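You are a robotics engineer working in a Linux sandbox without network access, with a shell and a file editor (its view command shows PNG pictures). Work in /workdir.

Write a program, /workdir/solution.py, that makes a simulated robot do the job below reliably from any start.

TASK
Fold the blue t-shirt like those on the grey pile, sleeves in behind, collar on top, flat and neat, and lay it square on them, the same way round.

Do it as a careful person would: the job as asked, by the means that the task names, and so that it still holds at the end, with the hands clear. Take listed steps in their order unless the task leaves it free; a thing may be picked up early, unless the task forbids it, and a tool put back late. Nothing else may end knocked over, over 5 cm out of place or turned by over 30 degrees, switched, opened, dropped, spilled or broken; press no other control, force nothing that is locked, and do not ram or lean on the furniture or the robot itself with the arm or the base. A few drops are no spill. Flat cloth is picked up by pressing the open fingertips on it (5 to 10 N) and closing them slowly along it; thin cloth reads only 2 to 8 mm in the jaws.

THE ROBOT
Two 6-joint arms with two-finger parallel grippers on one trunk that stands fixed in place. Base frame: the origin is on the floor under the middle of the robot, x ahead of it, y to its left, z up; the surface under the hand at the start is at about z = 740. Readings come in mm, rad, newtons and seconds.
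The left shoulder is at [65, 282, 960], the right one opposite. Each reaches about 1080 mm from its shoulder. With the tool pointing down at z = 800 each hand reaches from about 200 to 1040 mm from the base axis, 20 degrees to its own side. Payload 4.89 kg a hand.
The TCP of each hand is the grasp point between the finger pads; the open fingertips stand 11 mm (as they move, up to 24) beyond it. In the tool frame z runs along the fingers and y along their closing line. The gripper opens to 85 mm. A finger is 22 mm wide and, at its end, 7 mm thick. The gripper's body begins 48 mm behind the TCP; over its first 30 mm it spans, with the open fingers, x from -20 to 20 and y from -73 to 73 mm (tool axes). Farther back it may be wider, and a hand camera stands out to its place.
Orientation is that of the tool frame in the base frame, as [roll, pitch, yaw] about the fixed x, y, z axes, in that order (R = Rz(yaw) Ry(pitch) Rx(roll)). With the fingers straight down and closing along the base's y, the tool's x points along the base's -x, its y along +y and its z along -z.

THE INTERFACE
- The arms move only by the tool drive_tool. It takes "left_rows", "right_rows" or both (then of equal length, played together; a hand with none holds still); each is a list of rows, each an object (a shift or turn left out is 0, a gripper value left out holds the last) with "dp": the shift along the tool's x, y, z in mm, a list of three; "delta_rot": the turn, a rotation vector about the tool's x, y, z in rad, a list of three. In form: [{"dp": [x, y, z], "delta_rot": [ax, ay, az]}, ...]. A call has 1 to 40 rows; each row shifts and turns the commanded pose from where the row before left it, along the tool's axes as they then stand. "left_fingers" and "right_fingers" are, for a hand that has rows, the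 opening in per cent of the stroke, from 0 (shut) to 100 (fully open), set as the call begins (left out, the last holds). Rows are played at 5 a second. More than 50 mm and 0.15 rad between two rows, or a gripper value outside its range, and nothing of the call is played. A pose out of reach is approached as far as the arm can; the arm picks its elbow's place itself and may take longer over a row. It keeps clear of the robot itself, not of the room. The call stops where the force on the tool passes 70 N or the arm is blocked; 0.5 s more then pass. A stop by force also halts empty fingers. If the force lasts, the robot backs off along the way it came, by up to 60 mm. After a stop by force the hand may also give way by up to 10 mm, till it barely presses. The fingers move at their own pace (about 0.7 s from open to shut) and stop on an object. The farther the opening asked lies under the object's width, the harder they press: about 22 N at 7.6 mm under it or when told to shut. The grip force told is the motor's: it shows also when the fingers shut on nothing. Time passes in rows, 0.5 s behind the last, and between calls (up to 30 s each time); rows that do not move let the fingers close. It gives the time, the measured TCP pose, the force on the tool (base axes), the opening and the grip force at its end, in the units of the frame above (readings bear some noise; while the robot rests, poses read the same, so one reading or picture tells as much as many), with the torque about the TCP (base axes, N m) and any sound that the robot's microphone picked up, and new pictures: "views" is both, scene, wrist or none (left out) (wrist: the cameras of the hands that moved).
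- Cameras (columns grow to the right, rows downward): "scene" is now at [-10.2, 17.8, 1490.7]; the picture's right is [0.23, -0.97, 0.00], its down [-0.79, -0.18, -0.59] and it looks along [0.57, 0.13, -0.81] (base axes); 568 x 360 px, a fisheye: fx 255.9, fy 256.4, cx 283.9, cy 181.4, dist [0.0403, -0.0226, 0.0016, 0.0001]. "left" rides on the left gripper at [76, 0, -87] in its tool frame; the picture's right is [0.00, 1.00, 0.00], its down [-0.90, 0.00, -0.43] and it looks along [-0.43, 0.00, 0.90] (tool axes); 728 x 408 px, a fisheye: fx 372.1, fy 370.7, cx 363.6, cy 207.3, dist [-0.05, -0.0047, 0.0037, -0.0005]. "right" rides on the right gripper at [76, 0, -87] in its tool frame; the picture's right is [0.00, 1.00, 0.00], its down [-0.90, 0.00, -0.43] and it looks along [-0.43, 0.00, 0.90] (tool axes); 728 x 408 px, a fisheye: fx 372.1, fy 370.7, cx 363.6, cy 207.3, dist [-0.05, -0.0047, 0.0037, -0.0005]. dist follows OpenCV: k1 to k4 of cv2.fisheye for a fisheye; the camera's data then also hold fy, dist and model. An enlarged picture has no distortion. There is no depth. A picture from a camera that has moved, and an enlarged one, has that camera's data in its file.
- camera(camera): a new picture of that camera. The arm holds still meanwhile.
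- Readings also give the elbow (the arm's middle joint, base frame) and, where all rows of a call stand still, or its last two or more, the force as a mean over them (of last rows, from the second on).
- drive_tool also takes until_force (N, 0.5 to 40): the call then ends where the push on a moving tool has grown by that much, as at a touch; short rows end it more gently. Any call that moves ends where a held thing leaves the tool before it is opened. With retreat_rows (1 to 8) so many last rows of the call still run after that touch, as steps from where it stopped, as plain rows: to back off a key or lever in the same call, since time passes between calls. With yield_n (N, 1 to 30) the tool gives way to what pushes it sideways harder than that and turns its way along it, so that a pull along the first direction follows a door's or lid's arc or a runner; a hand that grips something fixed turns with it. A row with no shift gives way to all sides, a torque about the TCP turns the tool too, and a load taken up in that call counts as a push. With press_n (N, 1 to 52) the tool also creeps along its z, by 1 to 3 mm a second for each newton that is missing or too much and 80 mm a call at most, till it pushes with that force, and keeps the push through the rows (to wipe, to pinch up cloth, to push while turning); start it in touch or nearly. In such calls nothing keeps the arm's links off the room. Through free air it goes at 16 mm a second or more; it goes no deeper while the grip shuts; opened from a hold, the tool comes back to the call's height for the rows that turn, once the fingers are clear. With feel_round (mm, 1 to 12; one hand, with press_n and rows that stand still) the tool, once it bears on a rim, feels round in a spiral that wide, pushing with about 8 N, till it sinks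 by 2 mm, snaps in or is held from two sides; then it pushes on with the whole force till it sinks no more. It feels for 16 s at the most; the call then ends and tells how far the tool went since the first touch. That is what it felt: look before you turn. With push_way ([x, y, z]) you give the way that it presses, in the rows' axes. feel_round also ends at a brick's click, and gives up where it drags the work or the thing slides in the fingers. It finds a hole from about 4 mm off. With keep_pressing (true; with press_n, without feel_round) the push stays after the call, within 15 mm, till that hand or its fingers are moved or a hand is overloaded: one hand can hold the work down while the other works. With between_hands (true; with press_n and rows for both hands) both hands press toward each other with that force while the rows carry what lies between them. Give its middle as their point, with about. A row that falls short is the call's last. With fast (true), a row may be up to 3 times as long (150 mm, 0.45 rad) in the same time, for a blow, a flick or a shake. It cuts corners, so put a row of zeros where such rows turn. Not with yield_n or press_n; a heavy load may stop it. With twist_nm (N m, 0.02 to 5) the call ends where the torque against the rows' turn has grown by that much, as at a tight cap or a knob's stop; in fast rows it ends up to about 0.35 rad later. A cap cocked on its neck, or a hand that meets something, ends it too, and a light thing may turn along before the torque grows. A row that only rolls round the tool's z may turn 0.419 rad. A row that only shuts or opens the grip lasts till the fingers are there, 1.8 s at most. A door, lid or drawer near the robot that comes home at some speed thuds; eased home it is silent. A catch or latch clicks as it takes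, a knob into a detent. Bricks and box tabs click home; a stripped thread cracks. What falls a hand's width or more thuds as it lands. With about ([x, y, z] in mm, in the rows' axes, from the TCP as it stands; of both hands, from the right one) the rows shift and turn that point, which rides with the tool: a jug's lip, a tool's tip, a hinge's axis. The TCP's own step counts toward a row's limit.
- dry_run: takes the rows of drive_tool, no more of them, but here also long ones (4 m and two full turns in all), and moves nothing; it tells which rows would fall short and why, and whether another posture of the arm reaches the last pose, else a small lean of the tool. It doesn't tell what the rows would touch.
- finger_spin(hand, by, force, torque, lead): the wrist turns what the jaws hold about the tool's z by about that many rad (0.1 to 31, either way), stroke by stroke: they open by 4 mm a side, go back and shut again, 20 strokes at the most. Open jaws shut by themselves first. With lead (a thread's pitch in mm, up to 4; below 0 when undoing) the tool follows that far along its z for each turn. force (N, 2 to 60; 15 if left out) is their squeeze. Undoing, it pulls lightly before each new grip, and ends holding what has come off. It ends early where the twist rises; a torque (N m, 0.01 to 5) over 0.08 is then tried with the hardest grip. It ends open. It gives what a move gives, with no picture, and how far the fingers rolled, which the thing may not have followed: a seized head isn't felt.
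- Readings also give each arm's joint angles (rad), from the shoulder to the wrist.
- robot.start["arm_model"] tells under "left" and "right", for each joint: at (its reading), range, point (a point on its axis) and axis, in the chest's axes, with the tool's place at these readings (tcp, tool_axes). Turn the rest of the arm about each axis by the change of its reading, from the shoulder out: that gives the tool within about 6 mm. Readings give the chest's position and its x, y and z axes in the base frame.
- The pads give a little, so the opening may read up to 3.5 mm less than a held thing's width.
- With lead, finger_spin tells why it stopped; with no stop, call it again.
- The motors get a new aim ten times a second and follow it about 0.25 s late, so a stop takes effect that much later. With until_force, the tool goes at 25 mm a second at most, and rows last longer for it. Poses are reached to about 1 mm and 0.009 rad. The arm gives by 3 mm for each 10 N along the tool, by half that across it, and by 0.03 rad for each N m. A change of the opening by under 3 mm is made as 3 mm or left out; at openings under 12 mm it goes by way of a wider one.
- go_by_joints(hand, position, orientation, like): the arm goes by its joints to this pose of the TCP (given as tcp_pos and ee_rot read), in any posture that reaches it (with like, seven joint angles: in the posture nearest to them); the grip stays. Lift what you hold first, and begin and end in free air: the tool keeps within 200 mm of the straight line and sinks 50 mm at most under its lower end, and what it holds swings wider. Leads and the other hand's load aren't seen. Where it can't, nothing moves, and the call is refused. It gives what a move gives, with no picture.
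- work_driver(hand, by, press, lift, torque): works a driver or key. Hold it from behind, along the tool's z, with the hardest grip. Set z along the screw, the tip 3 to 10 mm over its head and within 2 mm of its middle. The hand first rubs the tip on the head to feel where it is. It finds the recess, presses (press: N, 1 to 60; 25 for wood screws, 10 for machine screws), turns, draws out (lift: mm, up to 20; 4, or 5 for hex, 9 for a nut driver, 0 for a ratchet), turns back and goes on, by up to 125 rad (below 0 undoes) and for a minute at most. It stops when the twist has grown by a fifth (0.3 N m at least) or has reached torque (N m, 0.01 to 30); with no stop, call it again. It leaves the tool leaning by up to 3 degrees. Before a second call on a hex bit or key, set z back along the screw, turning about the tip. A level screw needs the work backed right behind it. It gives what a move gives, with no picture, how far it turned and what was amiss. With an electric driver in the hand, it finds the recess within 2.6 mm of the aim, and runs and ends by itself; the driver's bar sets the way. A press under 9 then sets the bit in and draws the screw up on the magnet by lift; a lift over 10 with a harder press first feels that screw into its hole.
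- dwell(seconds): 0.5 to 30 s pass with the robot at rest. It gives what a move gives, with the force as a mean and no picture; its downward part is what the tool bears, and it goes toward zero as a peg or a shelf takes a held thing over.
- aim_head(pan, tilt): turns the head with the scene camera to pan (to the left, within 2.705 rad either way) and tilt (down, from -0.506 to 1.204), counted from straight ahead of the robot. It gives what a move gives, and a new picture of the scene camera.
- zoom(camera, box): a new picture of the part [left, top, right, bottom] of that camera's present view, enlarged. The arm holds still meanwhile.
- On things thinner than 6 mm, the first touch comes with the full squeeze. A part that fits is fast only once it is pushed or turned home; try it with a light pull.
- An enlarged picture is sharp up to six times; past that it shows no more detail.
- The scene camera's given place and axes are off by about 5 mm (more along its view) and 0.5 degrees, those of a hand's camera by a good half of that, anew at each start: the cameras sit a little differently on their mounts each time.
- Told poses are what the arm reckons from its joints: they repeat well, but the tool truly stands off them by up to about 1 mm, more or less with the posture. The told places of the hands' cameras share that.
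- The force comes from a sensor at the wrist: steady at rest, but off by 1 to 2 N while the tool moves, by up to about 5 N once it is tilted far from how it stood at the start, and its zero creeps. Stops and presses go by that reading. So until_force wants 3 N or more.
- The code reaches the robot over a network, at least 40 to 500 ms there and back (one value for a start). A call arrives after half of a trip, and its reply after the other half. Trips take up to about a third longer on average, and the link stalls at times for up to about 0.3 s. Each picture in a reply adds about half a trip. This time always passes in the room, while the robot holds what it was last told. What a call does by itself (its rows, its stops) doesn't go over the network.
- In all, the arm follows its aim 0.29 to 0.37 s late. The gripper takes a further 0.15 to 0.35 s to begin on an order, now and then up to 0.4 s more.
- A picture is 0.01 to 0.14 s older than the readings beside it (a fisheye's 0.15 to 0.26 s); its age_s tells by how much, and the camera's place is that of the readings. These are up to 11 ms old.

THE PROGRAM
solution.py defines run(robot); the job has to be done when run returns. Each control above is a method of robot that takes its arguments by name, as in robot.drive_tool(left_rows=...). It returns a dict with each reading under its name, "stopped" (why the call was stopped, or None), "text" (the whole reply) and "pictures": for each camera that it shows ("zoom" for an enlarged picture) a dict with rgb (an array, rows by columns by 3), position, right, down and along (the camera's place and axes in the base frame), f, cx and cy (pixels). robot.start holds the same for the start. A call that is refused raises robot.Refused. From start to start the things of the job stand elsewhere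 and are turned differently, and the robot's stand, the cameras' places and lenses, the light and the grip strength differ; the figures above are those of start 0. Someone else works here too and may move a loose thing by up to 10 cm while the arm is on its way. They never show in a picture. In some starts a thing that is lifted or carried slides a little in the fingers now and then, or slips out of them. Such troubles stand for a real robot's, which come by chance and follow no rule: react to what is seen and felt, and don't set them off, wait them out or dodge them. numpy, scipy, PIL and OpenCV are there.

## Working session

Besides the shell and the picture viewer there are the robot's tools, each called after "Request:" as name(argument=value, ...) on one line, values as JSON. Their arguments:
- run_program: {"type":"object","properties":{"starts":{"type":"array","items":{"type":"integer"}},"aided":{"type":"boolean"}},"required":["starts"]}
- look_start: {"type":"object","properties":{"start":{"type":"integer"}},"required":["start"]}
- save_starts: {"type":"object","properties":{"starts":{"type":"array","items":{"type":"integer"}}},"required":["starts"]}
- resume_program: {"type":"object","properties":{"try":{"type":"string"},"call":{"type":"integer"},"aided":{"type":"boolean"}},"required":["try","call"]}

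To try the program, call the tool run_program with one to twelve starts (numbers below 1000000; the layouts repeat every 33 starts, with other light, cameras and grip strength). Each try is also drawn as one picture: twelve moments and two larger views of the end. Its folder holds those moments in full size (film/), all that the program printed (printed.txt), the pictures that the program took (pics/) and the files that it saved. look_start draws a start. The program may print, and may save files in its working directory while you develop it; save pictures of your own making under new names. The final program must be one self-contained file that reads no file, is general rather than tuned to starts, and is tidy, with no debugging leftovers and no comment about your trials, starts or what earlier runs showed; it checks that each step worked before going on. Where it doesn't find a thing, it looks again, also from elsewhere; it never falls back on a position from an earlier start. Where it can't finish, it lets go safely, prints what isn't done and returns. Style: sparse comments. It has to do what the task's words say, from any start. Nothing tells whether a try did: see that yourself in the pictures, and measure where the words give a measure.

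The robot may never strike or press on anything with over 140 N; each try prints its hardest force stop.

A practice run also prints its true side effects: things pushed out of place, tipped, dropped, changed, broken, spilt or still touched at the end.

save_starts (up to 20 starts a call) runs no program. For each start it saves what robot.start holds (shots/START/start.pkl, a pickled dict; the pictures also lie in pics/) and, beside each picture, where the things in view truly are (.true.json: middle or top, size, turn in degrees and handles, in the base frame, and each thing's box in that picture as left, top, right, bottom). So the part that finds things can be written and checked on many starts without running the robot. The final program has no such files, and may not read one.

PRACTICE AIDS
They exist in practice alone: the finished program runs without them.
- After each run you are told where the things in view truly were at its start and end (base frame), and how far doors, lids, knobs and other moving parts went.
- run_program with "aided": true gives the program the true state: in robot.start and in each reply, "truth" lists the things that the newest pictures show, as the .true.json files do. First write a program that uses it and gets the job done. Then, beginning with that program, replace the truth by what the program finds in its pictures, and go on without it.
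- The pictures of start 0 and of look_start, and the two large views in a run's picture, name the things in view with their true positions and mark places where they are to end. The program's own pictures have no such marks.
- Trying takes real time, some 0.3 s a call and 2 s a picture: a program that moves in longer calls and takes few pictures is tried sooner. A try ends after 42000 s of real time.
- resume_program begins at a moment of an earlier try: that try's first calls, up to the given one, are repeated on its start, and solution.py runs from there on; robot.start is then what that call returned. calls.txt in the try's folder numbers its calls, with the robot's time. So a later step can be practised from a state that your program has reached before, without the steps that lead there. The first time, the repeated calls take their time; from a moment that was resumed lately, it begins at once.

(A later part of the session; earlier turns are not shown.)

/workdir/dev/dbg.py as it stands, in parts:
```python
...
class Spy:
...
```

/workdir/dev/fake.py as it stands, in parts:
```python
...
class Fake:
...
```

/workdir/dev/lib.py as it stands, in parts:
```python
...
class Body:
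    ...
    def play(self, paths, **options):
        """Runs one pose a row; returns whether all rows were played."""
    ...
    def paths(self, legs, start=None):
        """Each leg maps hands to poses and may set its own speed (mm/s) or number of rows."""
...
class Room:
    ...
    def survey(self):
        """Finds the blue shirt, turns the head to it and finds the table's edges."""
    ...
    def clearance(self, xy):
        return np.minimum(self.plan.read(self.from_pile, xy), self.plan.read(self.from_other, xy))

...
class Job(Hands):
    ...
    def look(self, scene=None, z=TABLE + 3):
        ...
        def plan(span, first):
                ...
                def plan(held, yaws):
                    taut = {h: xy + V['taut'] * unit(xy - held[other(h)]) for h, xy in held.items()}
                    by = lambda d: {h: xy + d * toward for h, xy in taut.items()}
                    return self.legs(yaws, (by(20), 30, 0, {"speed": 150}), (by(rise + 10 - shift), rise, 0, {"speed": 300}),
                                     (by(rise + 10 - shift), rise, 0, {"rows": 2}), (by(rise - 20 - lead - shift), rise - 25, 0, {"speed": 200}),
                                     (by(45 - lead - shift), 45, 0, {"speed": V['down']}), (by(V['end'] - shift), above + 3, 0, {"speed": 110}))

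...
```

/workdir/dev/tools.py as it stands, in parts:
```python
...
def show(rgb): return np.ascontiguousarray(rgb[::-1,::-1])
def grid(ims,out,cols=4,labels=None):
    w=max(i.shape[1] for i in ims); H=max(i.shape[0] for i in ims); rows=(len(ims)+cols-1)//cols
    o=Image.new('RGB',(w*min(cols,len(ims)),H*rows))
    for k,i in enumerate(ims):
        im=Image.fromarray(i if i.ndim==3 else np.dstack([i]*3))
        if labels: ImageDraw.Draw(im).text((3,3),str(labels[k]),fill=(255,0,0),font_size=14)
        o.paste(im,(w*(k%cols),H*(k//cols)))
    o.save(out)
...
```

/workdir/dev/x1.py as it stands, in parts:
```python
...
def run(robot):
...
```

```bash
cd /workdir/dev; cat job.py
```

```text
class Job(Hands):
    # Distances from an arm's base between which a hand can pinch upright, and up to which it can leaning.
    NEAREST, UPRIGHT, LEANING = 330.0, 885.0, 995.0

    def look(self, scene=None, z=TABLE + 3):
        room = self.room
        room.update(self.park() if scene is None else scene)
        shirt = room.whole(z).blue()
        if shirt is None:
            room.update(room.survey())
            shirt = room.whole(z).blue()
        self.shirt = shirt and room.close(shirt.inside, z).blue()
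        if self.shirt is None:
            raise Hopeless("the blue shirt is not to be seen on the table")
        snap(self, 'look')

    def tips(self, merit, count=30):
        """Spots just inside the silhouette's points with their closing lines; merit is in mm."""
        shirt = self.shirt
        score = merit + 70 * shirt.sharpness(shirt.points)
        for i in np.argsort(-score)[:count]:
            inward = shirt.inward(shirt.points[i])
            yield shirt.points[i] + 18 * inward, heading(across(inward))

    def pinch_tip(self, hand, merit, count=30, opening=42.0):
        found = (self.pinching(hand, xy, line, np.pi / 2, opening=opening, above=8.0) for xy, line in self.tips(merit, count))
        return next((poses for poses in found if poses), None)

    def line_out(self):
        """Hangs the shirt from one point and lays it in a line; its farthest corner then ends the line."""
        shirt, b = self.shirt, self.body
        facing = np.minimum(shirt.normals @ unit(-shirt.centre) + 0.3, 0)
        for hand in sorted(HANDS, key=lambda h: SIDE[h] * (-150 - shirt.centre[1])):
            poses, legs = self.pinch_tip(hand, 40 * facing, 200, V['first']), self.plan_line(hand)
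            if poses and legs:
                self.pinch({hand: poses}, shirt, 110, V['first'])
                self.go({hand: self.lifted(hand, b.now[hand], 90), "speed": 250}, *legs)
                return self.look(self.let_go())
        raise Hopeless("the shirt lies out of reach")

    def plan_line(self, hand):
        room, length = self.room, 660.0
        xs, ys = np.arange(max(room.near + 130, 370), room.near + 330, 30), room.middle + np.arange(-300, 400, 25)
        middles = np.stack(np.meshgrid(xs, ys), -1).reshape(-1, 2)
        clearance = room.clearance(middles[:, None] + np.outer(np.linspace(-1, 1, 15), [0, length / 2 + 40])).min(1)
        cost = 0.1 * np.abs(middles - [room.near + 170, room.middle + 60]) @ [1, 0.5] - np.minimum(clearance, 80)
        for middle in middles[np.argsort(cost)][:60]:
            ends = {h: middle + [0, SIDE[h] * length / 2] for h in HANDS}
            if not all(self.pinching(h, xy, 0.0, np.pi / 2) for h, xy in ends.items()):
                continue
            for first, last in ((ends[hand], ends[other(hand)]), (ends[other(hand)], ends[hand])):
                legs = self.legs({hand: self.body.arms[hand].bearing(middle)}, ({hand: first}, 720, 0, {"speed": 550}),
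                                 ({hand: first}, 720, 0, {"rows": 2}), ({hand: last + 0.12 * (first - last)}, 60, 0, {"speed": 450}),
                                 ({hand: last}, 10, 0, {"speed": 300}))
                if legs:
                    return legs
        return None

    def stretch_out(self):
        """Takes the line of cloth by both ends and spreads it, which lays the collar half open."""
        points = self.shirt.points
        i, j = np.unravel_index(np.argmax(spatial.distance.cdist(points, points)), (len(points),) * 2)
        axis = (points[i] - points[j]) * np.sign(points[i, 1] - points[j, 1])
        poses = {h: self.pinch_tip(h, SIDE[h] * points @ unit(axis), 20) for h in HANDS}
        if np.linalg.norm(axis) < 480 or not all(poses.values()):
            return False

        def places(span):
            for slack in (0, 60, 120, 180):
                holds = {h: (0, SIDE[h] * (span - slack) / 2) for h in HANDS}
                marks = [(*holds[h], 55, h, self.LEANING) for h in HANDS] + [(-452, a, 45, None, 0) for a in (-60, 60)]
                yield from ((cost + 0.4 * slack, ends) for cost, ends in self.placements(holds, marks, 540))

        self.lay_out(poses, 110, 770, 850, 490, places)
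        return True

    def placements(self, holds, marks, depth):
        """Places on the table for two hands, with their costs.

        Holds and marks lie ahead and to the left of a common middle. A mark also has the clearance that it
        needs and may name the hand that has to reach it, from no farther than its last number.
        """
        room = self.room
        aim = np.clip(room.near + depth, 780, room.far - 100)
        middles = np.stack(np.meshgrid(np.arange(aim - 160, aim + 50, 15), room.middle + np.arange(-350, 450, 10)), -1).reshape(-1, 2)
        found = []
        for angle in np.arange(-3, 4) * 0.06:
            cost = 0.15 * np.abs(middles[:, 0] - aim) + 90 * abs(angle)
            margin = np.full(len(middles), 40.0)
            for ahead, left, need, hand, reach in marks:
                xy = middles + spun([ahead, left], angle)
                spare = room.clearance(xy) - need
                margin = np.minimum(margin, spare)
                cost += 1.5 * np.maximum(-spare, 0) + 2 * np.maximum(xy[:, 0] - room.far + 90, 0)
                if need > 20:
                    cost += 2 * np.maximum(room.near + 45 - xy[:, 0], 0)
                if hand:
                    r = np.linalg.norm(xy - self.body.arms[hand].base[:2], axis=1)
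                    cost += 2 * (np.maximum(r - reach, 0) + np.maximum(self.NEAREST - r, 0))
            cost -= 0.4 * margin
            found += [(cost[k], {h: middles[k] + spun(holds[h], angle) for h in HANDS}) for k in np.argsort(cost)[:25]]
        return found

    def lay_out(self, poses, radius, span, longest, hang, places):
        """Pinches with both hands, draws the cloth taut between them and lays it down going away."""
        b = self.body
        held = self.pinch(poses, self.shirt, radius)
        line = held["left"] - held["right"]
        yaws = {h: b.now[h][3] - heading(line) for h in HANDS}

        def plan(span, first):
            for cost, ends in sorted(places(span), key=lambda found: found[0])[:80]:
                along, middle = unit(ends["left"] - ends["right"]), (ends["left"] + ends["right"]) / 2
                pair = lambda back, width: {h: middle + back * across(along) + SIDE[h] * width / 2 * along for h in HANDS}
                width, twist = np.linalg.norm(ends["left"] - ends["right"]), heading(along)
                down = self.legs(yaws, (pair(100, (width + span) / 2), 60, twist, {"speed": 400}), (ends, 8, twist, {"speed": 220}))
                for back in np.arange(min(hang + 70, middle[0] - 250), hang - 200, -30) if down else ():
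                    up = self.legs(yaws, *((pair(back, w), hang + 30, twist, {"speed": 500}) for w in first))
                    if up and self.free(b.paths(down, up[0])):
                        log('   lay', round(cost), ends, 'back', back, 'lean', [np.hypot(*l[h][4:]).round(1) for l in up + down for h in HANDS])
                        return up, down
            raise Again("no room to lay the shirt")

        (start, wide), _ = plan(span, (min(np.linalg.norm(line), span) - 15, longest))
        self.go(dict({h: self.lifted(h, b.now[h], 80) for h in HANDS}, speed=250), start)
        apart = {h: start[h] + [*(wide[h][:2] - start[h][:2]), 0, 0, 0, 0] for h in HANDS}
        self.go(dict(apart, speed=60), until_force=4.0)
        span = np.linalg.norm(b.tip("left") - b.tip("right")) - 6
        log('   span', span)
        up, down = plan(span, (span,))
        self.go(*up, {"rows": 1}, *down)
        self.look(self.let_go())

    def turn_over(self, pattern):
        """Takes one side by the shoulder and the hem corner and lays the shirt out across the table."""
        shirt = self.shirt
        for side in sorted((1, -1), key=lambda s: pattern.at(345, 200 * s)[0]):
            shoulder, corner = pattern.at(78, 200 * side), pattern.at(LENGTH, 245 * side)
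            near = np.linalg.norm(shirt.points - corner, axis=1) < 130
            if pattern.share((0, 120), (90 * side, 280 * side)) < 0.7 or pattern.share() < 0.25 or not near.any():
                continue
            tip = shirt.points[np.argmax(np.where(near, shirt.points @ unit(corner - pattern.at(300, 0)), -1e9))]
            hem = tip + 24 * shirt.inward(tip)
            line = heading(across(hem - shoulder))
            top, bottom = HANDS if shoulder[1] > hem[1] else HANDS[::-1]
            poses = {top: self.pinching(top, shoulder, line, 1.1), bottom: self.pinching(bottom, hem, line, np.pi / 2, above=8.0)}
            if not all(poses.values()):
                continue
            sign = SIDE[bottom]

            def places(span):
                spot = lambda down, aside: (aside - 213, sign * (down - 375) * span / 595)
                holds = {top: spot(78, 200), bottom: spot(672, 227)}
                marks = [(*holds[h], 35, h, self.LEANING) for h in HANDS]
                marks += [(*spot(d, a), 35, h, self.UPRIGHT) for h, d in ((top, 55), (bottom, 672)) for a in (-143, 143)]
                marks += [(*spot(d, a), 0, None, 0) for d, a in ((0, 75), (0, -75), (LENGTH, 0), (LENGTH, -245), (LENGTH, 245))]
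                return self.placements(holds, marks, 560)

            self.lay_out(poses, 200, 595, 680, 575, places)
            return True
        return False

    def tuck(self, spots, toward, flap, above, shifts=(0,), opening=42.0):
        """Folds under: pinches the fold line at both ends, lifts it till the flap hangs and brings it back."""
        b, rise, lead = self.body, flap, V['lead']
        for shift in shifts:
            for hands in (HANDS, HANDS[::-1]):
                poses = {h: self.pinching(h, xy, heading(toward), 0.0, opening=opening, above=above) for h, xy in zip(hands, spots)}
                if not all(poses.values()) or not self.free(b.paths([{h: p[k] for h, p in poses.items()} for k in (0, 1)])):
                    continue

                def plan(held, yaws):
                    taut = {h: xy + V['taut'] * unit(xy - held[other(h)]) for h, xy in held.items()}
                    by = lambda d: {h: xy + d * toward for h, xy in taut.items()}
                    return self.legs(yaws, (by(20), 30, 0, {"speed": 150}), (by(rise + 10 - shift), rise, 0, {"speed": 300}),
                                     (by(rise + 10 - shift), rise, 0, {"rows": 2}), (by(rise - 20 - lead - shift), rise - 25, 0, {"speed": 200}),
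                                     (by(45 - lead - shift), 45, 0, {"speed": V['down']}), (by(V['end'] - shift), above + 3, 0, {"speed": 110}))

                legs = plan(dict(zip(hands, spots)), {h: p[1][3] for h, p in poses.items()})
                if legs and self.free(b.paths(legs, {h: p[1] for h, p in poses.items()})):
                    log('   tuck', spots, hands, shift)
                    legs = plan(self.pinch(poses, self.shirt, 200, opening), {h: b.now[h][3] for h in HANDS}) or legs
                    self.go(*legs[:3], views="scene")
                    self.go(*legs[3:])
                    return self.let_go()
        raise Again("the fold is out of reach")

    def fold_line(self, pattern, asides):
        """The spots on a lengthwise fold line next to the shoulder and to the hem."""
        shirt, spots = self.shirt, []
        for down, aside, out, inset in ((33, asides[0], -1, 22), (LENGTH, asides[1], 1, 18)):
            xy = pattern.at(down, aside)
            spots.append(xy + out * pattern.down * (np.nan_to_num(shirt.edge(xy, out * pattern.down)) - inset))
        return spots

    def fold_sides(self, pattern):
        far = np.sign(across(pattern.down)[0])
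        inward = far * across(pattern.down)
        half = WIDTH / 2 + V['take']
        self.look(self.tuck(self.fold_line(pattern, [-far * half] * 2), inward, V['rise'], 5.0, opening=V['open']), TABLE + 5)
        pattern = Pattern(self.shirt, pattern)
        downs = np.arange(70, 680, 40.0)
        beyond = np.array([self.shirt.edge(pattern.at(d, -far * WIDTH / 2), -inward, 70) for d in downs])
        log('   first fold', beyond.round(), pattern.share())
        ok = np.isfinite(beyond)
        first = np.polyval(np.polyfit(downs[ok], beyond[ok], 1), [55, 672]) if ok.sum() > 5 else np.zeros(2)
        asides = far * (half - np.clip(first, -15, 15))
        self.look(self.tuck(self.fold_line(pattern, asides), -inward, V['rise'], 5.0, opening=V['open']), TABLE + 6)
        return Pattern(self.shirt, pattern)

    def fold_across(self, pattern):
        shirt, spots = self.shirt, []
        for side in (1, -1):
            out = side * across(pattern.down)
            log('   strip edge', np.round([shirt.edge(pattern.at(d, side * WIDTH / 2), out, 70) for d in np.arange(70, 680, 40.0)]))
            xy = pattern.at(FOLDED + V['take2'], side * WIDTH / 2)
            spots.append(xy + out * (np.nan_to_num(shirt.edge(xy, out, 70)) - 22))
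        self.look(self.tuck(spots, -pattern.down, LENGTH - FOLDED, 10.0, range(0, 330, 40), V['open2']), TABLE + 12)
        return Folded(self.shirt)

    def carry_over(self, packet, pile):
        """Hangs the packet from the middle of its fold and lays it on the pile, the collar end first."""
        b, hand, inset = self.body, "right", V['inset']
        xy = packet.at(0, inset - packet.length / 2)
        twist = wrap(heading(packet.collar) - heading(pile.collar))
        poses = self.pinching(hand, xy, heading(packet.collar), 0.0, heading(pile.collar) + twist, V['open3'], 22.0)
        if poses is None:
            raise Again("the packet is out of reach")
        self.pinch({hand: poses}, self.shirt, 140, V['open3'])
        top, hang = PILE_TOP - TABLE, packet.length - inset - 10
        on_pile = lambda d: {hand: pile.at(0, inset + 5 - packet.length / 2 + d)}
        extra = V['extra']
        for peel in (300, 200, 100, 0):
            over = {hand: xy + peel * packet.collar}
            legs = self.legs({hand: b.now[hand][3]}, ({hand: xy}, 45, 0, {"speed": 150}), (over, hang + 10, 0, {"speed": 250}),
                             (over, hang + top + 50, 0, {"speed": 200}), (on_pile(hang + extra + 20), hang + top + 50, -twist, {"speed": 250}),
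                             (on_pile(hang + extra + 20), hang + top + 30, -twist, {"rows": 5}),
                             (on_pile(50 + extra), top + 55, -twist, {"speed": 200}), (on_pile(0), top + 14, -twist, {"speed": 100}))
            if legs and self.free(b.paths(legs)):
                log('   carry', peel, [np.hypot(*l[hand][4:]).round(1) for l in legs])
                self.go(*legs[:3], views="scene")
                self.go(*legs[3:5], views="scene")
                self.go(*legs[5:], views="scene")
                return self.look(self.let_go(), PILE_TOP + 12)
        raise Again("the pile is out of reach")

    def lies_ready(self, pattern):
        shares = [pattern.share((0, 60), (70 * s, 165 * s)) for s in (1, -1)] + [pattern.share((680, 999), (0, 165 * s), 14) for s in (1, -1)]
        log('   shares', np.round(shares, 2), round(pattern.share(), 2), 'front', self.shows_front(pattern))
        return min(shares) > 0.7 and abs(pattern.down[1]) > 0.9 and self.shows_front(pattern)

    def spread(self):
        lined = False
        for _ in range(V['spread']):
            pattern = Pattern(self.shirt)
            snap(self, 'fit', pattern)
            try:
                if self.lies_ready(pattern):
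                    return pattern
                if self.turn_over(pattern) or (lined and self.stretch_out()):
                    lined = False
                else:
                    self.line_out()
                    lined = True
            except Again as trouble:
                log('AGAIN', trouble)
                self.recover()
        raise Hopeless("the shirt could not be spread flat")

    def recover(self):
        """Puts down what the hands still hold, over the table, and looks again."""
        b, room = self.body, self.room
        self.holding = {h for h in self.holding if b.read(h, "gripper_width") >= 0.7}
        high = [h for h in self.holding if b.now[h][2] > TABLE + 120]
        if high:
            idle = {h: self.PARKED[h] for h in HANDS if h not in high}
            places = {h: np.array([max(room.near + 300, 520), room.middle + 60 + SIDE[h] * 200 * (len(high) - 1)]) for h in high}
            legs = self.legs({h: b.now[h][3] for h in high}, *((places, z, 0, {"speed": 350}) for z in (max(b.now[high[0]][2] - TABLE - 100, 200), 90)))
            if legs:
                b.play(b.paths([idle, *legs] if idle else legs))
        self.holding = {h for h in HANDS if b.now[h][2] < TABLE + 200} | self.holding
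        self.look(self.let_go(60.0) if self.holding else None)
```

```bash
cd /workdir/dev; cat dbg.py x1.py fake.py mk.sh tools.py
```

```text
import time as _time, pickle as _pickle, glob as _glob, json as _json
np.set_printoptions(precision=2, suppress=True, linewidth=200, legacy='1.25')
_LOG = open('log.txt', 'a')


def log(*a):
    print(*a, file=_LOG, flush=True)


class Spy:
    def __init__(self, robot):
        self._r = robot; self.start = robot.start; self.Refused = robot.Refused; self.n = 0; self.t0 = _time.time(); self.truth = robot.start.get('truth')
    def __getattr__(self, name):
        f = getattr(self._r, name)
        def g(**kw):
            t = _time.time(); r = f(**kw); self.n += 1
            if r.get('truth'): self.truth = r['truth']
            opt = {k: (len(v) if k.endswith('rows') else round(v, 2) if isinstance(v, float) else v) for k, v in kw.items()}
            s = f"#{self.n} {name} {opt} real {_time.time()-t:.0f}/{_time.time()-self.t0:.0f} clock {r.get('clock')}"
            for h in HANDS:
                if h + '_rows' in kw and h + '_tcp_pos' in r:
                    s += f"\n    {h} {r[h+'_tcp_pos']} F {r[h+'_force']} w {r[h+'_gripper_width']} g {r[h+'_finger_force']}"
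            for line in r['text'].split('\n'):
                if 'joints allow' in line: continue
                if ':' not in line[:45] or 'stopped' in line or 'reach' in line or 'sound' in line or 'heard' in line or 'short' in line:
                    if name in ('drive_tool', 'dry_run'): s += '\n    ! ' + line[:300]
            for th in r.get('truth') or []:
                if 'own_corners' in th and name == 'drive_tool':
                    s += f"\n    T {[[int(x) for x in c] for c in th['own_corners']]} neck {[int(x) for x in th['neck']]} open {th['lies_open']} top {th['top_z']}"
            if r.get('pictures'):
                _pickle.dump({'pictures': r['pictures'], 'truth': r.get('truth'), 'state': {k: v for k, v in r.items() if k not in ('pictures', 'truth')}}, open(f'c{self.n:03d}_{name}.pkl', 'wb'))
            log(s)
            return r
        return g
    def shirt(self):
        return [t for t in self.truth if 'blue' in t['name']][0]


def layout_of(start):
    tab = _json.load(open('/workdir/dev/layouts.json'))
    p = np.array(start['left_tcp_pos'] + start['right_tcp_pos'])
    return int(np.argmin([np.linalg.norm(p - np.array(v)) for v in tab]))


V = dict(press=7.0, first=42.0, lead=15, taut=3, down=250, end=6, take=0, rise=225, open=42.0, take2=0, open2=42.0, inset=15, open3=50.0, extra=30, spread=7)
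_N = [0]


def snap(job, name, pattern=None):
    plan = job.shirt.plan; im = plan.rgb.copy(); im[~plan.seen] //= 3
    if pattern is not None:
        for p, g in zip(pattern.at(*pattern.MODEL.T), pattern.gaps):
            cv2.circle(im, tuple(plan.index(p)[::-1].round().astype(int).tolist()), 1, (0, 255, 0) if g < 12 else (255, 0, 0), -1)
    else:
        _N[0] += 1
        _pickle.dump(dict(zoom=job.room.zoom, scene=job.room.scene, truth=job.robot.truth, error=job.room.error, call=job.robot.n), open(f'v{_N[0]:02d}.pkl', 'wb'))
    log('SNAP', _N[0], name, 'error', job.room.error)
    cv2.imwrite(f'v{_N[0]:02d}.png', im[::-1, ::-1, ::-1])


def _front(self, pattern):
    t = self.robot.shirt(); a, b_, n = (np.array(p[:2]) for p in (*t['own_corners'][:2], t['neck']))
    return across(b_ - a) @ (n - a) > 0


Job.shows_front = _front


def top_view(job, name):
    pile = job.room.pile
    v = job.held('right', at(pile.centre, TABLE + 430), heading(pile.collar) + np.pi / 2)
    if v is not None:
        job.go({'right': v}, {'rows': 2}, views='wrist', right_fingers=100); log('TOPVIEW', name)


def run(robot):
    robot = Spy(robot); s = layout_of(robot.start)
    V.update(VARIANTS.get(s, {})); log('V', V)
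    job = Job(robot)
    try:
        job.body.play(job.body.paths([job.PARKED]))
        job.look(job.room.survey())
        pile = job.room.pile
        top_view(job, 'pile')
        pattern = job.spread()
        pattern = job.fold_sides(pattern)
        packet = job.fold_across(pattern)
        log('PACKET', packet.centre, packet.collar, packet.width, packet.length, packet.notch)
        pile = job.room.pile
        log('PILE', pile.centre, pile.collar)
        job.carry_over(packet, pile)
        packet = Folded(job.shirt)
        log('PLACED', packet.centre, packet.collar, packet.width, packet.length, packet.notch)
        job.room.pile = pile
        top_view(job, 'placed')
        print('done')
    except (Again, Hopeless) as e:
        log('END', repr(e)); print(repr(e))


VARIANTS = {
    0: dict(), 2: dict(first=32.0, lead=0, inset=8, open3=42.0), 5: dict(lead=30, inset=25, open3=60.0), 8: dict(first=32.0, open=32.0, open2=32.0, inset=15, open3=60.0),
    9: dict(taut=8, inset=30, open3=42.0), 1: dict(first=32.0, open=54.0, open2=54.0), 19: dict(down=150, extra=60), 21: dict(first=32.0, rise=250, inset=20, open3=80.0),
    25: dict(press=10.0, extra=0), 30: dict(first=32.0, taut=0), 31: dict(lead=30, end=-10), 32: dict(first=32.0, end=15, inset=0, open3=60.0)}
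"""Kinematic stand-in with drawn pictures: catches coding errors and unreachable plans. usage: fake.py starts..."""
import sys,copy,os,io,contextlib,traceback,time; sys.path.insert(0,'/workdir'); sys.path.insert(0,'/workdir/dev')
os.makedirs('/tmp/fake',exist_ok=True); os.chdir('/tmp/fake'); open('log.txt','w')
import solution as S
from solution import way,across,unit,heading,spun,at,HANDS,OUTLINE
from tools import *
from scipy.spatial.transform import Rotation as Ro
TC={1:-450,31:-300,5:-100,24:100,25:150,30:150,2:50,3:100}
PILES={5:(862,-547,-91),31:(750,-650,-80)}
def clip(poly,n,c):
    out=[]
    for a,b in zip(poly,np.roll(poly,-1,0)):
        da,db=a@n-c,b@n-c
        if da<=0: out.append(a)
        if da*db<0: out.append(a+(b-a)*da/(da-db))
    return np.array(out)
FOLD=clip(clip(clip(OUTLINE,np.array([0,1.]),143),np.array([0,-1.]),143),np.array([1.,0]),360)
class Fake:
    class Refused(Exception): pass
    def __init__(s,n):
        s.n=n; s.start=start(n); th=json.load(open(f'/workdir/shots/{n}/pics/000_scene.true.json'))['things']
        for f in glob.glob(f'/workdir/shots/{n}/pics/*.true.json'): th+=json.load(open(f))['things']
        p=[t for t in th if 'folded' in t['name'] and t['centre'][2]>760]; s.pile=(*p[0]['centre'][:2],p[0]['yaw']) if p else PILES[n]
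        t=th[0]; c=np.array(t['centre'][:2]); s.poly=np.array([t['own_corners'][0][:2],c+[-60,-20],c+[-60,-110],c+[90,-100],c+[140,20],c+[30,120],c+[-60,110]]); s.z=742
        s.st=copy.copy(s.start); s.arms={h:S.Arm(h,s.start) for h in HANDS}; s.st['text']=''; s.pan=s.start['head pan, tilt'][0]; s.stage='heap'; s.grip={}; s.front=False
        s.xe=XE[n]; s.tc=TC.get(n,0); s.trail=[]; s.truth(); s.start['truth']=s.st['truth']; s.bad=0; s.notes=[]
    def truth(s): s.st['truth']=[dict(name='blue',own_corners=[[0,0,0],[1,0,0]],neck=[0,1 if s.front else -1,0],lies_open=0,top_z=0)]
    def draw(s,pos,right,down,along,f,w,h):
        pic=dict(position=np.array(pos,float),right=right,down=down,along=along,f=f,cx=w/2,cy=h/2,rgb=np.zeros((h,w,3),np.uint8)); im=pic['rgb']; im[:]=(150,147,138)
        def fill(poly,z,col):
            P=np.c_[poly,np.full(len(poly),z)]-pos; P=clip(P,-along,-30)
            if len(P)>2: cv2.fillPoly(im,[np.round(16*np.c_[w/2+f*(P@right)/(P@along),h/2+f*(P@down)/(P@along)]).astype(np.int32)],col,cv2.LINE_AA,4)
        box=lambda a,b,c,d: np.array([[a,c],[b,c],[b,d],[a,d]],float)
        fill(box(s.xe-12,s.xe+700,s.tc-800,s.tc+800),740,(190,150,105)); fill(box(s.xe+14,s.xe+680,s.tc-780,s.tc+780),740,(200,195,165))
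        fill(box(s.xe+265,s.xe+605,s.tc+503,s.tc+775),810,(200,198,190))
        for z in (745,755,765,775): fill(spun(FOLD-[174,0],np.radians(s.pile[2]-90))+s.pile[:2],z,(100,102,104))
        fill(s.poly,s.z,(65,88,115)); return pic
    def scene(s,aim=None,f=150.,w=568,h=360):
        pos=np.array([-10,18,1490.]); a=at(way(s.pan)*np.cos(.87),-np.sin(.87)) if aim is None else aim; r=unit(np.cross(a,[0,0,1.])); return s.draw(pos,r,np.cross(a,r),a,f,w,h)
    def reply(s,pics):
        s.truth(); return dict(s.st,pictures=pics)
    def tip(s,h): return (np.array(s.st[h+'_tcp_pos'])+24*Ro.from_euler('xyz',s.st[h+'_ee_rot']).as_matrix()[:,2])[:2]
    def put(s,shape,m,w):
        (m0,m1),(w0,w1)=np.array(m,float),np.array(w); a=heading(w1-w0)-heading(m1-m0); s.T=lambda p:spun(np.asarray(p,float)-(m0+m1)/2,a)+(w0+w1)/2; s.poly=s.T(shape); s.shape=shape
    def release(s):
        T={h:s.tip(h) for h in s.grip}; hs=list(T)
        if s.stage=='heap':
            a=T[hs[0]]; d=unit(s.high-a); s.poly=np.array([a-15*d,a+300*d+80*across(d),a+690*d+50*across(d),a+680*d-70*across(d),a+350*d-90*across(d)]); s.stage='line'; s.hem=hs[0] if (d[1]<0)==(hs[0]=='right') and 0 else ('right' if d[1]>0 else 'left')
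        elif s.stage=='line':
            k=1 if s.hem=='right' else -1; n=np.array([.757,-.654*k]); n=np.array([.757,.654*k]) ; H=np.array([690,-245.*k]); S2=np.array([159,370.*k]); n=across(unit(S2-H)); n*=np.sign(n@(np.array([690,245*k])-H))
            sh=clip(OUTLINE,n,n@H+10); s.put(sh,[H,S2],[T[s.hem],T[S.other(s.hem)]])
            if s.T([0,0])[0]>s.T(H)[0]: sh=sh*[1,-1]; s.put(sh,[H*[1,-1],S2*[1,-1]],[T[s.hem],T[S.other(s.hem)]])
            s.stage='flat'; s.front=s.n%4==3
        elif s.stage=='flat' and np.linalg.norm(T['left']-s.grip['left'])>60:
            k=-1 if s.hem=='left' else 1; s.k=k; sh=clip(OUTLINE,np.array([0,k*1.]),250); s.put(sh,[(672,227*k),(78,200*k)],[T[s.hem],T[S.other(s.hem)]]); s.front=not s.front
        elif s.stage in('flat','one'):
            k=-s.k if s.stage=='flat' else s.k; s.shape=clip(s.shape,np.array([0,k*1.]),143); s.poly=s.T(s.shape); s.stage='one' if s.stage=='flat' else 'strip'
        elif s.stage=='strip':
            s.poly=s.T(clip(s.shape,np.array([1.,0]),372))+T['left']-s.grip['left']; s.stage='packet'; s.z=752
        elif s.stage=='packet':
            c=way(np.radians(s.pile[2]+90)); s.poly=spun(FOLD-[340,0],np.radians(s.pile[2]-90))+T['right']; s.z=791
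        s.grip={}
    def drive_tool(s,**kw):
        s.st=copy.copy(s.st); s.st['stopped']=None
        assert not (kw.get('fast') and 'press_n' in kw)
        if any(kw.get(h+'_fingers',0)>0 for h in s.grip): s.release()
        n=len(kw.get('left_rows') or kw.get('right_rows')); assert n<=40
        for i in range(n):
            B={}
            for h in HANDS:
                p=np.array(s.st[h+'_tcp_pos']); R=Ro.from_euler('xyz',s.st[h+'_ee_rot']).as_matrix()
                if kw.get(h+'_rows'):
                    r=kw[h+'_rows'][i]; k=3 if kw.get('fast') else 1
                    assert np.linalg.norm(r['dp'])<=50*k and np.linalg.norm(r['delta_rot'])<=.15*k,r
                    p=p+R@r['dp']; R=R@Ro.from_rotvec(r['delta_rot']).as_matrix()
                    if not s.arms[h].reaches(p,R,-3): s.notes.append(f'{s.stage}: unreachable {h} {p.round()} {s.arms[h].solve(p,R)[0].round(2)} {s.arms[h].solve(p,R)[1]:.0f}')
                    s.st[h+'_tcp_pos']=p.round(1).tolist(); s.st[h+'_ee_rot']=Ro.from_matrix(R).as_euler('xyz').tolist()
                    if h in s.grip and p[2]>1440: s.high=s.tip(h)
                B[h]=s.arms[h].balls(p,R)
                if (B[h][0][:,0]+B[h][1]).max()>s.xe+695: s.notes.append(f'{s.stage}: WALL {h}')
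            (a,ra),(b,rb)=B.values(); g=(np.linalg.norm(a[:,None]-b[None],axis=2)-ra[:,None]-rb).min()
            if g<0: s.notes.append(f'{s.stage}: ARMS {g:.0f}')
            if 'until_force' in kw and np.linalg.norm(s.tip('left')-s.tip('right'))>(765 if s.stage=='line' else 590): s.st['stopped']='force'; break
        for h in HANDS:
            if h+'_fingers' in kw and kw.get(h+'_rows'):
                s.st[h+'_gripper_width']=max(4,kw[h+'_fingers']*.85)
                if kw[h+'_fingers']==0: s.grip[h]=s.tip(h)
        s.st['clock']=round(s.st['clock']+.9+.2*n,1); pics={}
        if kw.get('views') in('scene','both'): pics['scene']=s.scene()
        if kw.get('views') in('wrist','both'):
            for h in HANDS:
                R=Ro.from_euler('xyz',s.st[h+'_ee_rot']).as_matrix(); pics[h]=s.draw(np.array(s.st[h+'_tcp_pos'])+R@[76,0,-87],R@[0,1,0],R@unit([-.9,0,-.43]),R@unit([-.43,0,.9]),330.,728,408)
        return s.reply(pics)
    def aim_head(s,pan,tilt): s.pan=pan; return s.reply({'scene':s.scene()})
    def camera(s,camera): return s.reply({'scene':s.scene()})
    def zoom(s,camera,box):
        p=s.scene(); ray=lambda u,v: unit(p['along']+p['right']*(u-284)/150+p['down']*(v-180)/150); C=[ray(box[i],box[j]) for i in(0,2) for j in(1,3)]; a=unit(sum(C))
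        return s.reply({'zoom':s.scene(a,284/np.tan(max(np.arccos(c@a) for c in C)),568,568)})
if __name__=='__main__':
    V0=dict(getattr(S,'V',{}))
    for n in sys.argv[1:] or range(33):
        if V0: S.V.update(V0)
        F=Fake(int(n)); o=io.StringIO(); t=time.time()
        if hasattr(S,'log'): S.log('START',n)
        try:
            with contextlib.redirect_stdout(o): S.run(F)
        except Exception: print(traceback.format_exc()[-900:])
        print(n,F.xe,F.stage,o.getvalue().strip()[:150],'clock',F.st['clock'],f'cpu {time.time()-t:.0f}',len(F.notes),F.notes[:2] or '')
#!/bin/sh
cd /workdir/dev; cat core.py body.py vis.py room.py prim.py job.py dbg.py $1 > ../solution.py; cat core.py body.py vis.py room.py prim.py job.py > lib.py; echo "log=snap=lambda *a:None" >> lib.py
import json,pickle,glob,os,re,numpy as np,cv2
from PIL import Image,ImageDraw
np.set_printoptions(precision=2,suppress=True,linewidth=200)
def load(f):
    d=json.load(open(f.replace('.png','.json'))); d['rgb']=np.array(Image.open(f).convert('RGB')); return d
def start(s): return pickle.load(open(f'/workdir/shots/{s}/start.pkl','rb'))
def show(rgb): return np.ascontiguousarray(rgb[::-1,::-1])
def grid(ims,out,cols=4,labels=None):
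    w=max(i.shape[1] for i in ims); H=max(i.shape[0] for i in ims); rows=(len(ims)+cols-1)//cols
    o=Image.new('RGB',(w*min(cols,len(ims)),H*rows))
    for k,i in enumerate(ims):
        im=Image.fromarray(i if i.ndim==3 else np.dstack([i]*3))
        if labels: ImageDraw.Draw(im).text((3,3),str(labels[k]),fill=(255,0,0),font_size=14)
        o.paste(im,(w*(k%cols),H*(k//cols)))
    o.save(out)
XE={s:k for k,v in {200:(0,7,24,32),250:(1,2,6,10,17,20,25),300:(8,11,12,14,18,19,23,26),350:(28,),400:(4,9,16,22,27,29),450:(13,15,21),500:(3,31),550:(5,30)}.items() for s in v}
def calls(run,s,kind='*'):
    return [(int(os.path.basename(f)[1:4]),pickle.load(open(f,'rb'))) for f in sorted(glob.glob(f'/workdir/runs/{run}_start{s}/c[0-9][0-9][0-9]_{kind}.pkl'))]
```

```bash
cd /workdir/dev; sh mk.sh x1.py; python3 fake.py 0; grep -v '^#\|^    left\|^    right\|^    T' /tmp/fake/log.txt | tail -30; ls /tmp/fake
```

```text
0 200 flat Again('the fold is out of reach') clock 56.8 cpu 1 0 
    ! 
    ! 
    ! 
   lay -15 {'left': array([785.  , 365.88]), 'right': array([ 785.  , -404.12])} back 535.0 lean [0.0, 0.0, 0.0, 0.0, 0.0, 0.0, 0.0, 0.0]
    ! 
    ! 
   span 775.5999998009258
   lay -15 {'left': array([785.  , 368.68]), 'right': array([ 785.  , -406.92])} back 535.0 lean [0.0, 0.0, 0.0, 0.0, 0.0, 0.0]
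    ! 
    ! 
SNAP 3 look error [0. 0.]
SNAP 3 fit error [0. 0.]
   shares [1. 1. 0. 0.] 0.6 front False
    ! 
   reg [ 0.84 -0.08] 107 1.0
   reg [-0.3   0.94] 80 0.98
    ! 
    ! 
    ! 
   lay -14 {'left': array([757.  , 747.88]), 'right': array([784.  , 153.88])} back 490.5 lean [0.0, 0.1, 0.0, 0.0, 0.0, 0.0, 0.0, 0.1]
    ! 
    ! 
   span 589.8549524686432
   lay -14 {'left': array([757.  , 745.32]), 'right': array([784.  , 156.45])} back 520.5 lean [0.0, 0.1, 0.0, 0.0, 0.0, 0.1]
    ! 
    ! 
SNAP 4 look error [0.27 0.43]
SNAP 4 fit error [0.27 0.43]
   shares [1. 1. 1. 1.] 0.81 front True
END Again('the fold is out of reach')
c002_aim_head.pkl
c003_aim_head.pkl
c004_zoom.pkl
c005_drive_tool.pkl
c006_drive_tool.pkl
c011_drive_tool.pkl
c012_zoom.pkl
c013_drive_tool.pkl
c020_drive_tool.pkl
c021_zoom.pkl
c022_drive_tool.pkl
c029_drive_tool.pkl
c030_zoom.pkl
log.txt
v01.pkl
v01.png
v02.pkl
v02.png
v03.pkl
v03.png
v04.pkl
v04.png
```

```bash
cd /workdir/dev; cat > /tmp/d1.py <<'E'
import sys; sys.argv=['x']; sys.path.insert(0,'/workdir/dev')
from fake import *
F=Fake(0); job=S.Job(S.Spy(F)); job.body.play(job.body.paths([job.PARKED])); job.look(job.room.survey()); r=job.room
print(r.near,r.far,r.middle,r.pile.centre,F.pile)
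im=r.plan.rgb.copy(); im[r.from_other<0]=(255,0,0); im[r.from_pile<0]=(0,255,0)
grid([show(r.plan.rgb),show(im)],'/workdir/pics/a.png',1)
E
rm -f /workdir/pics/a.png; python3 /tmp/d1.py
```

```text
200.0 892.0 50.88431167602539 [ 466.5 -472.8] (472.0, -472.0, -101.0)
```

View /workdir/pics/a.png

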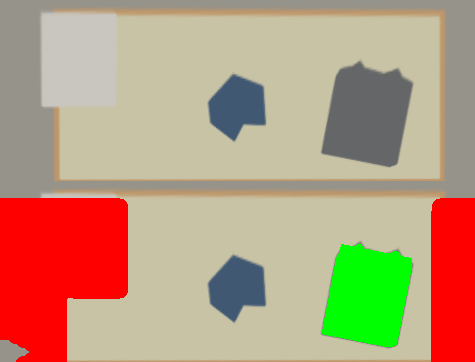

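```bash
cd /workdir/dev; cat > /tmp/d1.py <<'E'
import sys; sys.argv=['x']; sys.path.insert(0,'/workdir/dev')
from fake import *
orig=S.Job.placements
def pl(self,holds,marks,depth):
    f=orig(self,holds,marks,depth); r=self.room
    b=sorted(f,key=lambda t:t[0])[:2]; print(holds,b, r.clearance(np.array([[757,748.],[757,500],[757,300],[500,0]])), r.middle)
    return f
S.Job.placements=pl
F=Fake(0); S.run(F)
E
python3 /tmp/d1.py | cut -c1-400
```

```text
{'left': (0, 385.0), 'right': (0, -385.0)} [(-15.25, {'left': array([785.  , 365.88]), 'right': array([ 785.  , -404.12])}), (-15.25, {'left': array([785.  , 355.88]), 'right': array([ 785.  , -414.12])})] [-101.    -17.12  186.88  323.9 ] 50.88431167602539
{'left': (0, 355.0), 'right': (0, -355.0)} [(-15.25, {'left': array([785.  , 325.88]), 'right': array([ 785.  , -384.12])}), (-15.25, {'left': array([785.  , 305.88]), 'right': array([ 785.  , -404.12])})] [-101.    -17.12  186.88  323.9 ] 50.88431167602539
{'left': (0, 325.0), 'right': (0, -325.0)} [(-15.25, {'left': array([785.  , 305.88]), 'right': array([ 785.  , -344.12])}), (-15.25, {'left': array([785.  , 315.88]), 'right': array([ 785.  , -334.12])})] [-101.    -17.12  186.88  323.9 ] 50.88431167602539
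{'left': (0, 295.0), 'right': (0, -295.0)} [(-15.25, {'left': array([785.  , 305.88]), 'right': array([ 785.  , -284.12])}), (-15.25, {'left': array([785.  , 295.88]), 'right': array([ 785.  , -294.12])})] [-101.    -17.12  186.88  323.9 ] 50.88431167602539
{'left': (0, 387.7999999004629), 'right': (0, -387.7999999004629)} [(-15.25, {'left': array([785.  , 368.68]), 'right': array([ 785.  , -406.92])}), (-15.25, {'left': array([785.  , 378.68]), 'right': array([ 785.  , -396.92])})] [-101.    -17.12  186.88  323.9 ] 50.88431167602539
{'left': (0, 357.7999999004629), 'right': (0, -357.7999999004629)} [(-15.25, {'left': array([785.  , 328.68]), 'right': array([ 785.  , -386.92])}), (-15.25, {'left': array([785.  , 298.68]), 'right': array([ 785.  , -416.92])})] [-101.    -17.12  186.88  323.9 ] 50.88431167602539
{'left': (0, 327.7999999004629), 'right': (0, -327.7999999004629)} [(-15.25, {'left': array([785.  , 378.68]), 'right': array([ 785.  , -276.92])}), (-15.25, {'left': array([785.  , 328.68]), 'right': array([ 785.  , -326.92])})] [-101.    -17.12  186.88  323.9 ] 50.88431167602539
{'left': (0, 297.7999999004629), 'right': (0, -297.7999999004629)} [(-15.25, {'left': array([785.  , 318.68]), 'right': array([ 785.  , -276.92])}), (-15.25, {'left': array([785.  , 288.68]), 'right': array([ 785.  , -306.92])})] [-101.    -17.12  186.88  323.9 ] 50.88431167602539
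{'left': (-13, 297.0), 'right': (14, -297.0)} [(-14.5, {'left': array([757.  , 747.88]), 'right': array([784.  , 153.88])}), (-14.5, {'left': array([757.  , 757.88]), 'right': array([784.  , 163.88])})] [1083.24  835.24  635.24  285.66] 50.88431167602539
{'left': (-13, 294.4317998036757), 'right': (14, -294.4317998036757)} [(-14.5, {'left': array([757.  , 745.32]), 'right': array([784.  , 156.45])}), (-14.5, {'left': array([757.  , 755.32]), 'right': array([784.  , 166.45])})] [1083.24  835.24  635.24  285.66] 50.88431167602539
Again('the fold is out of reach')
```

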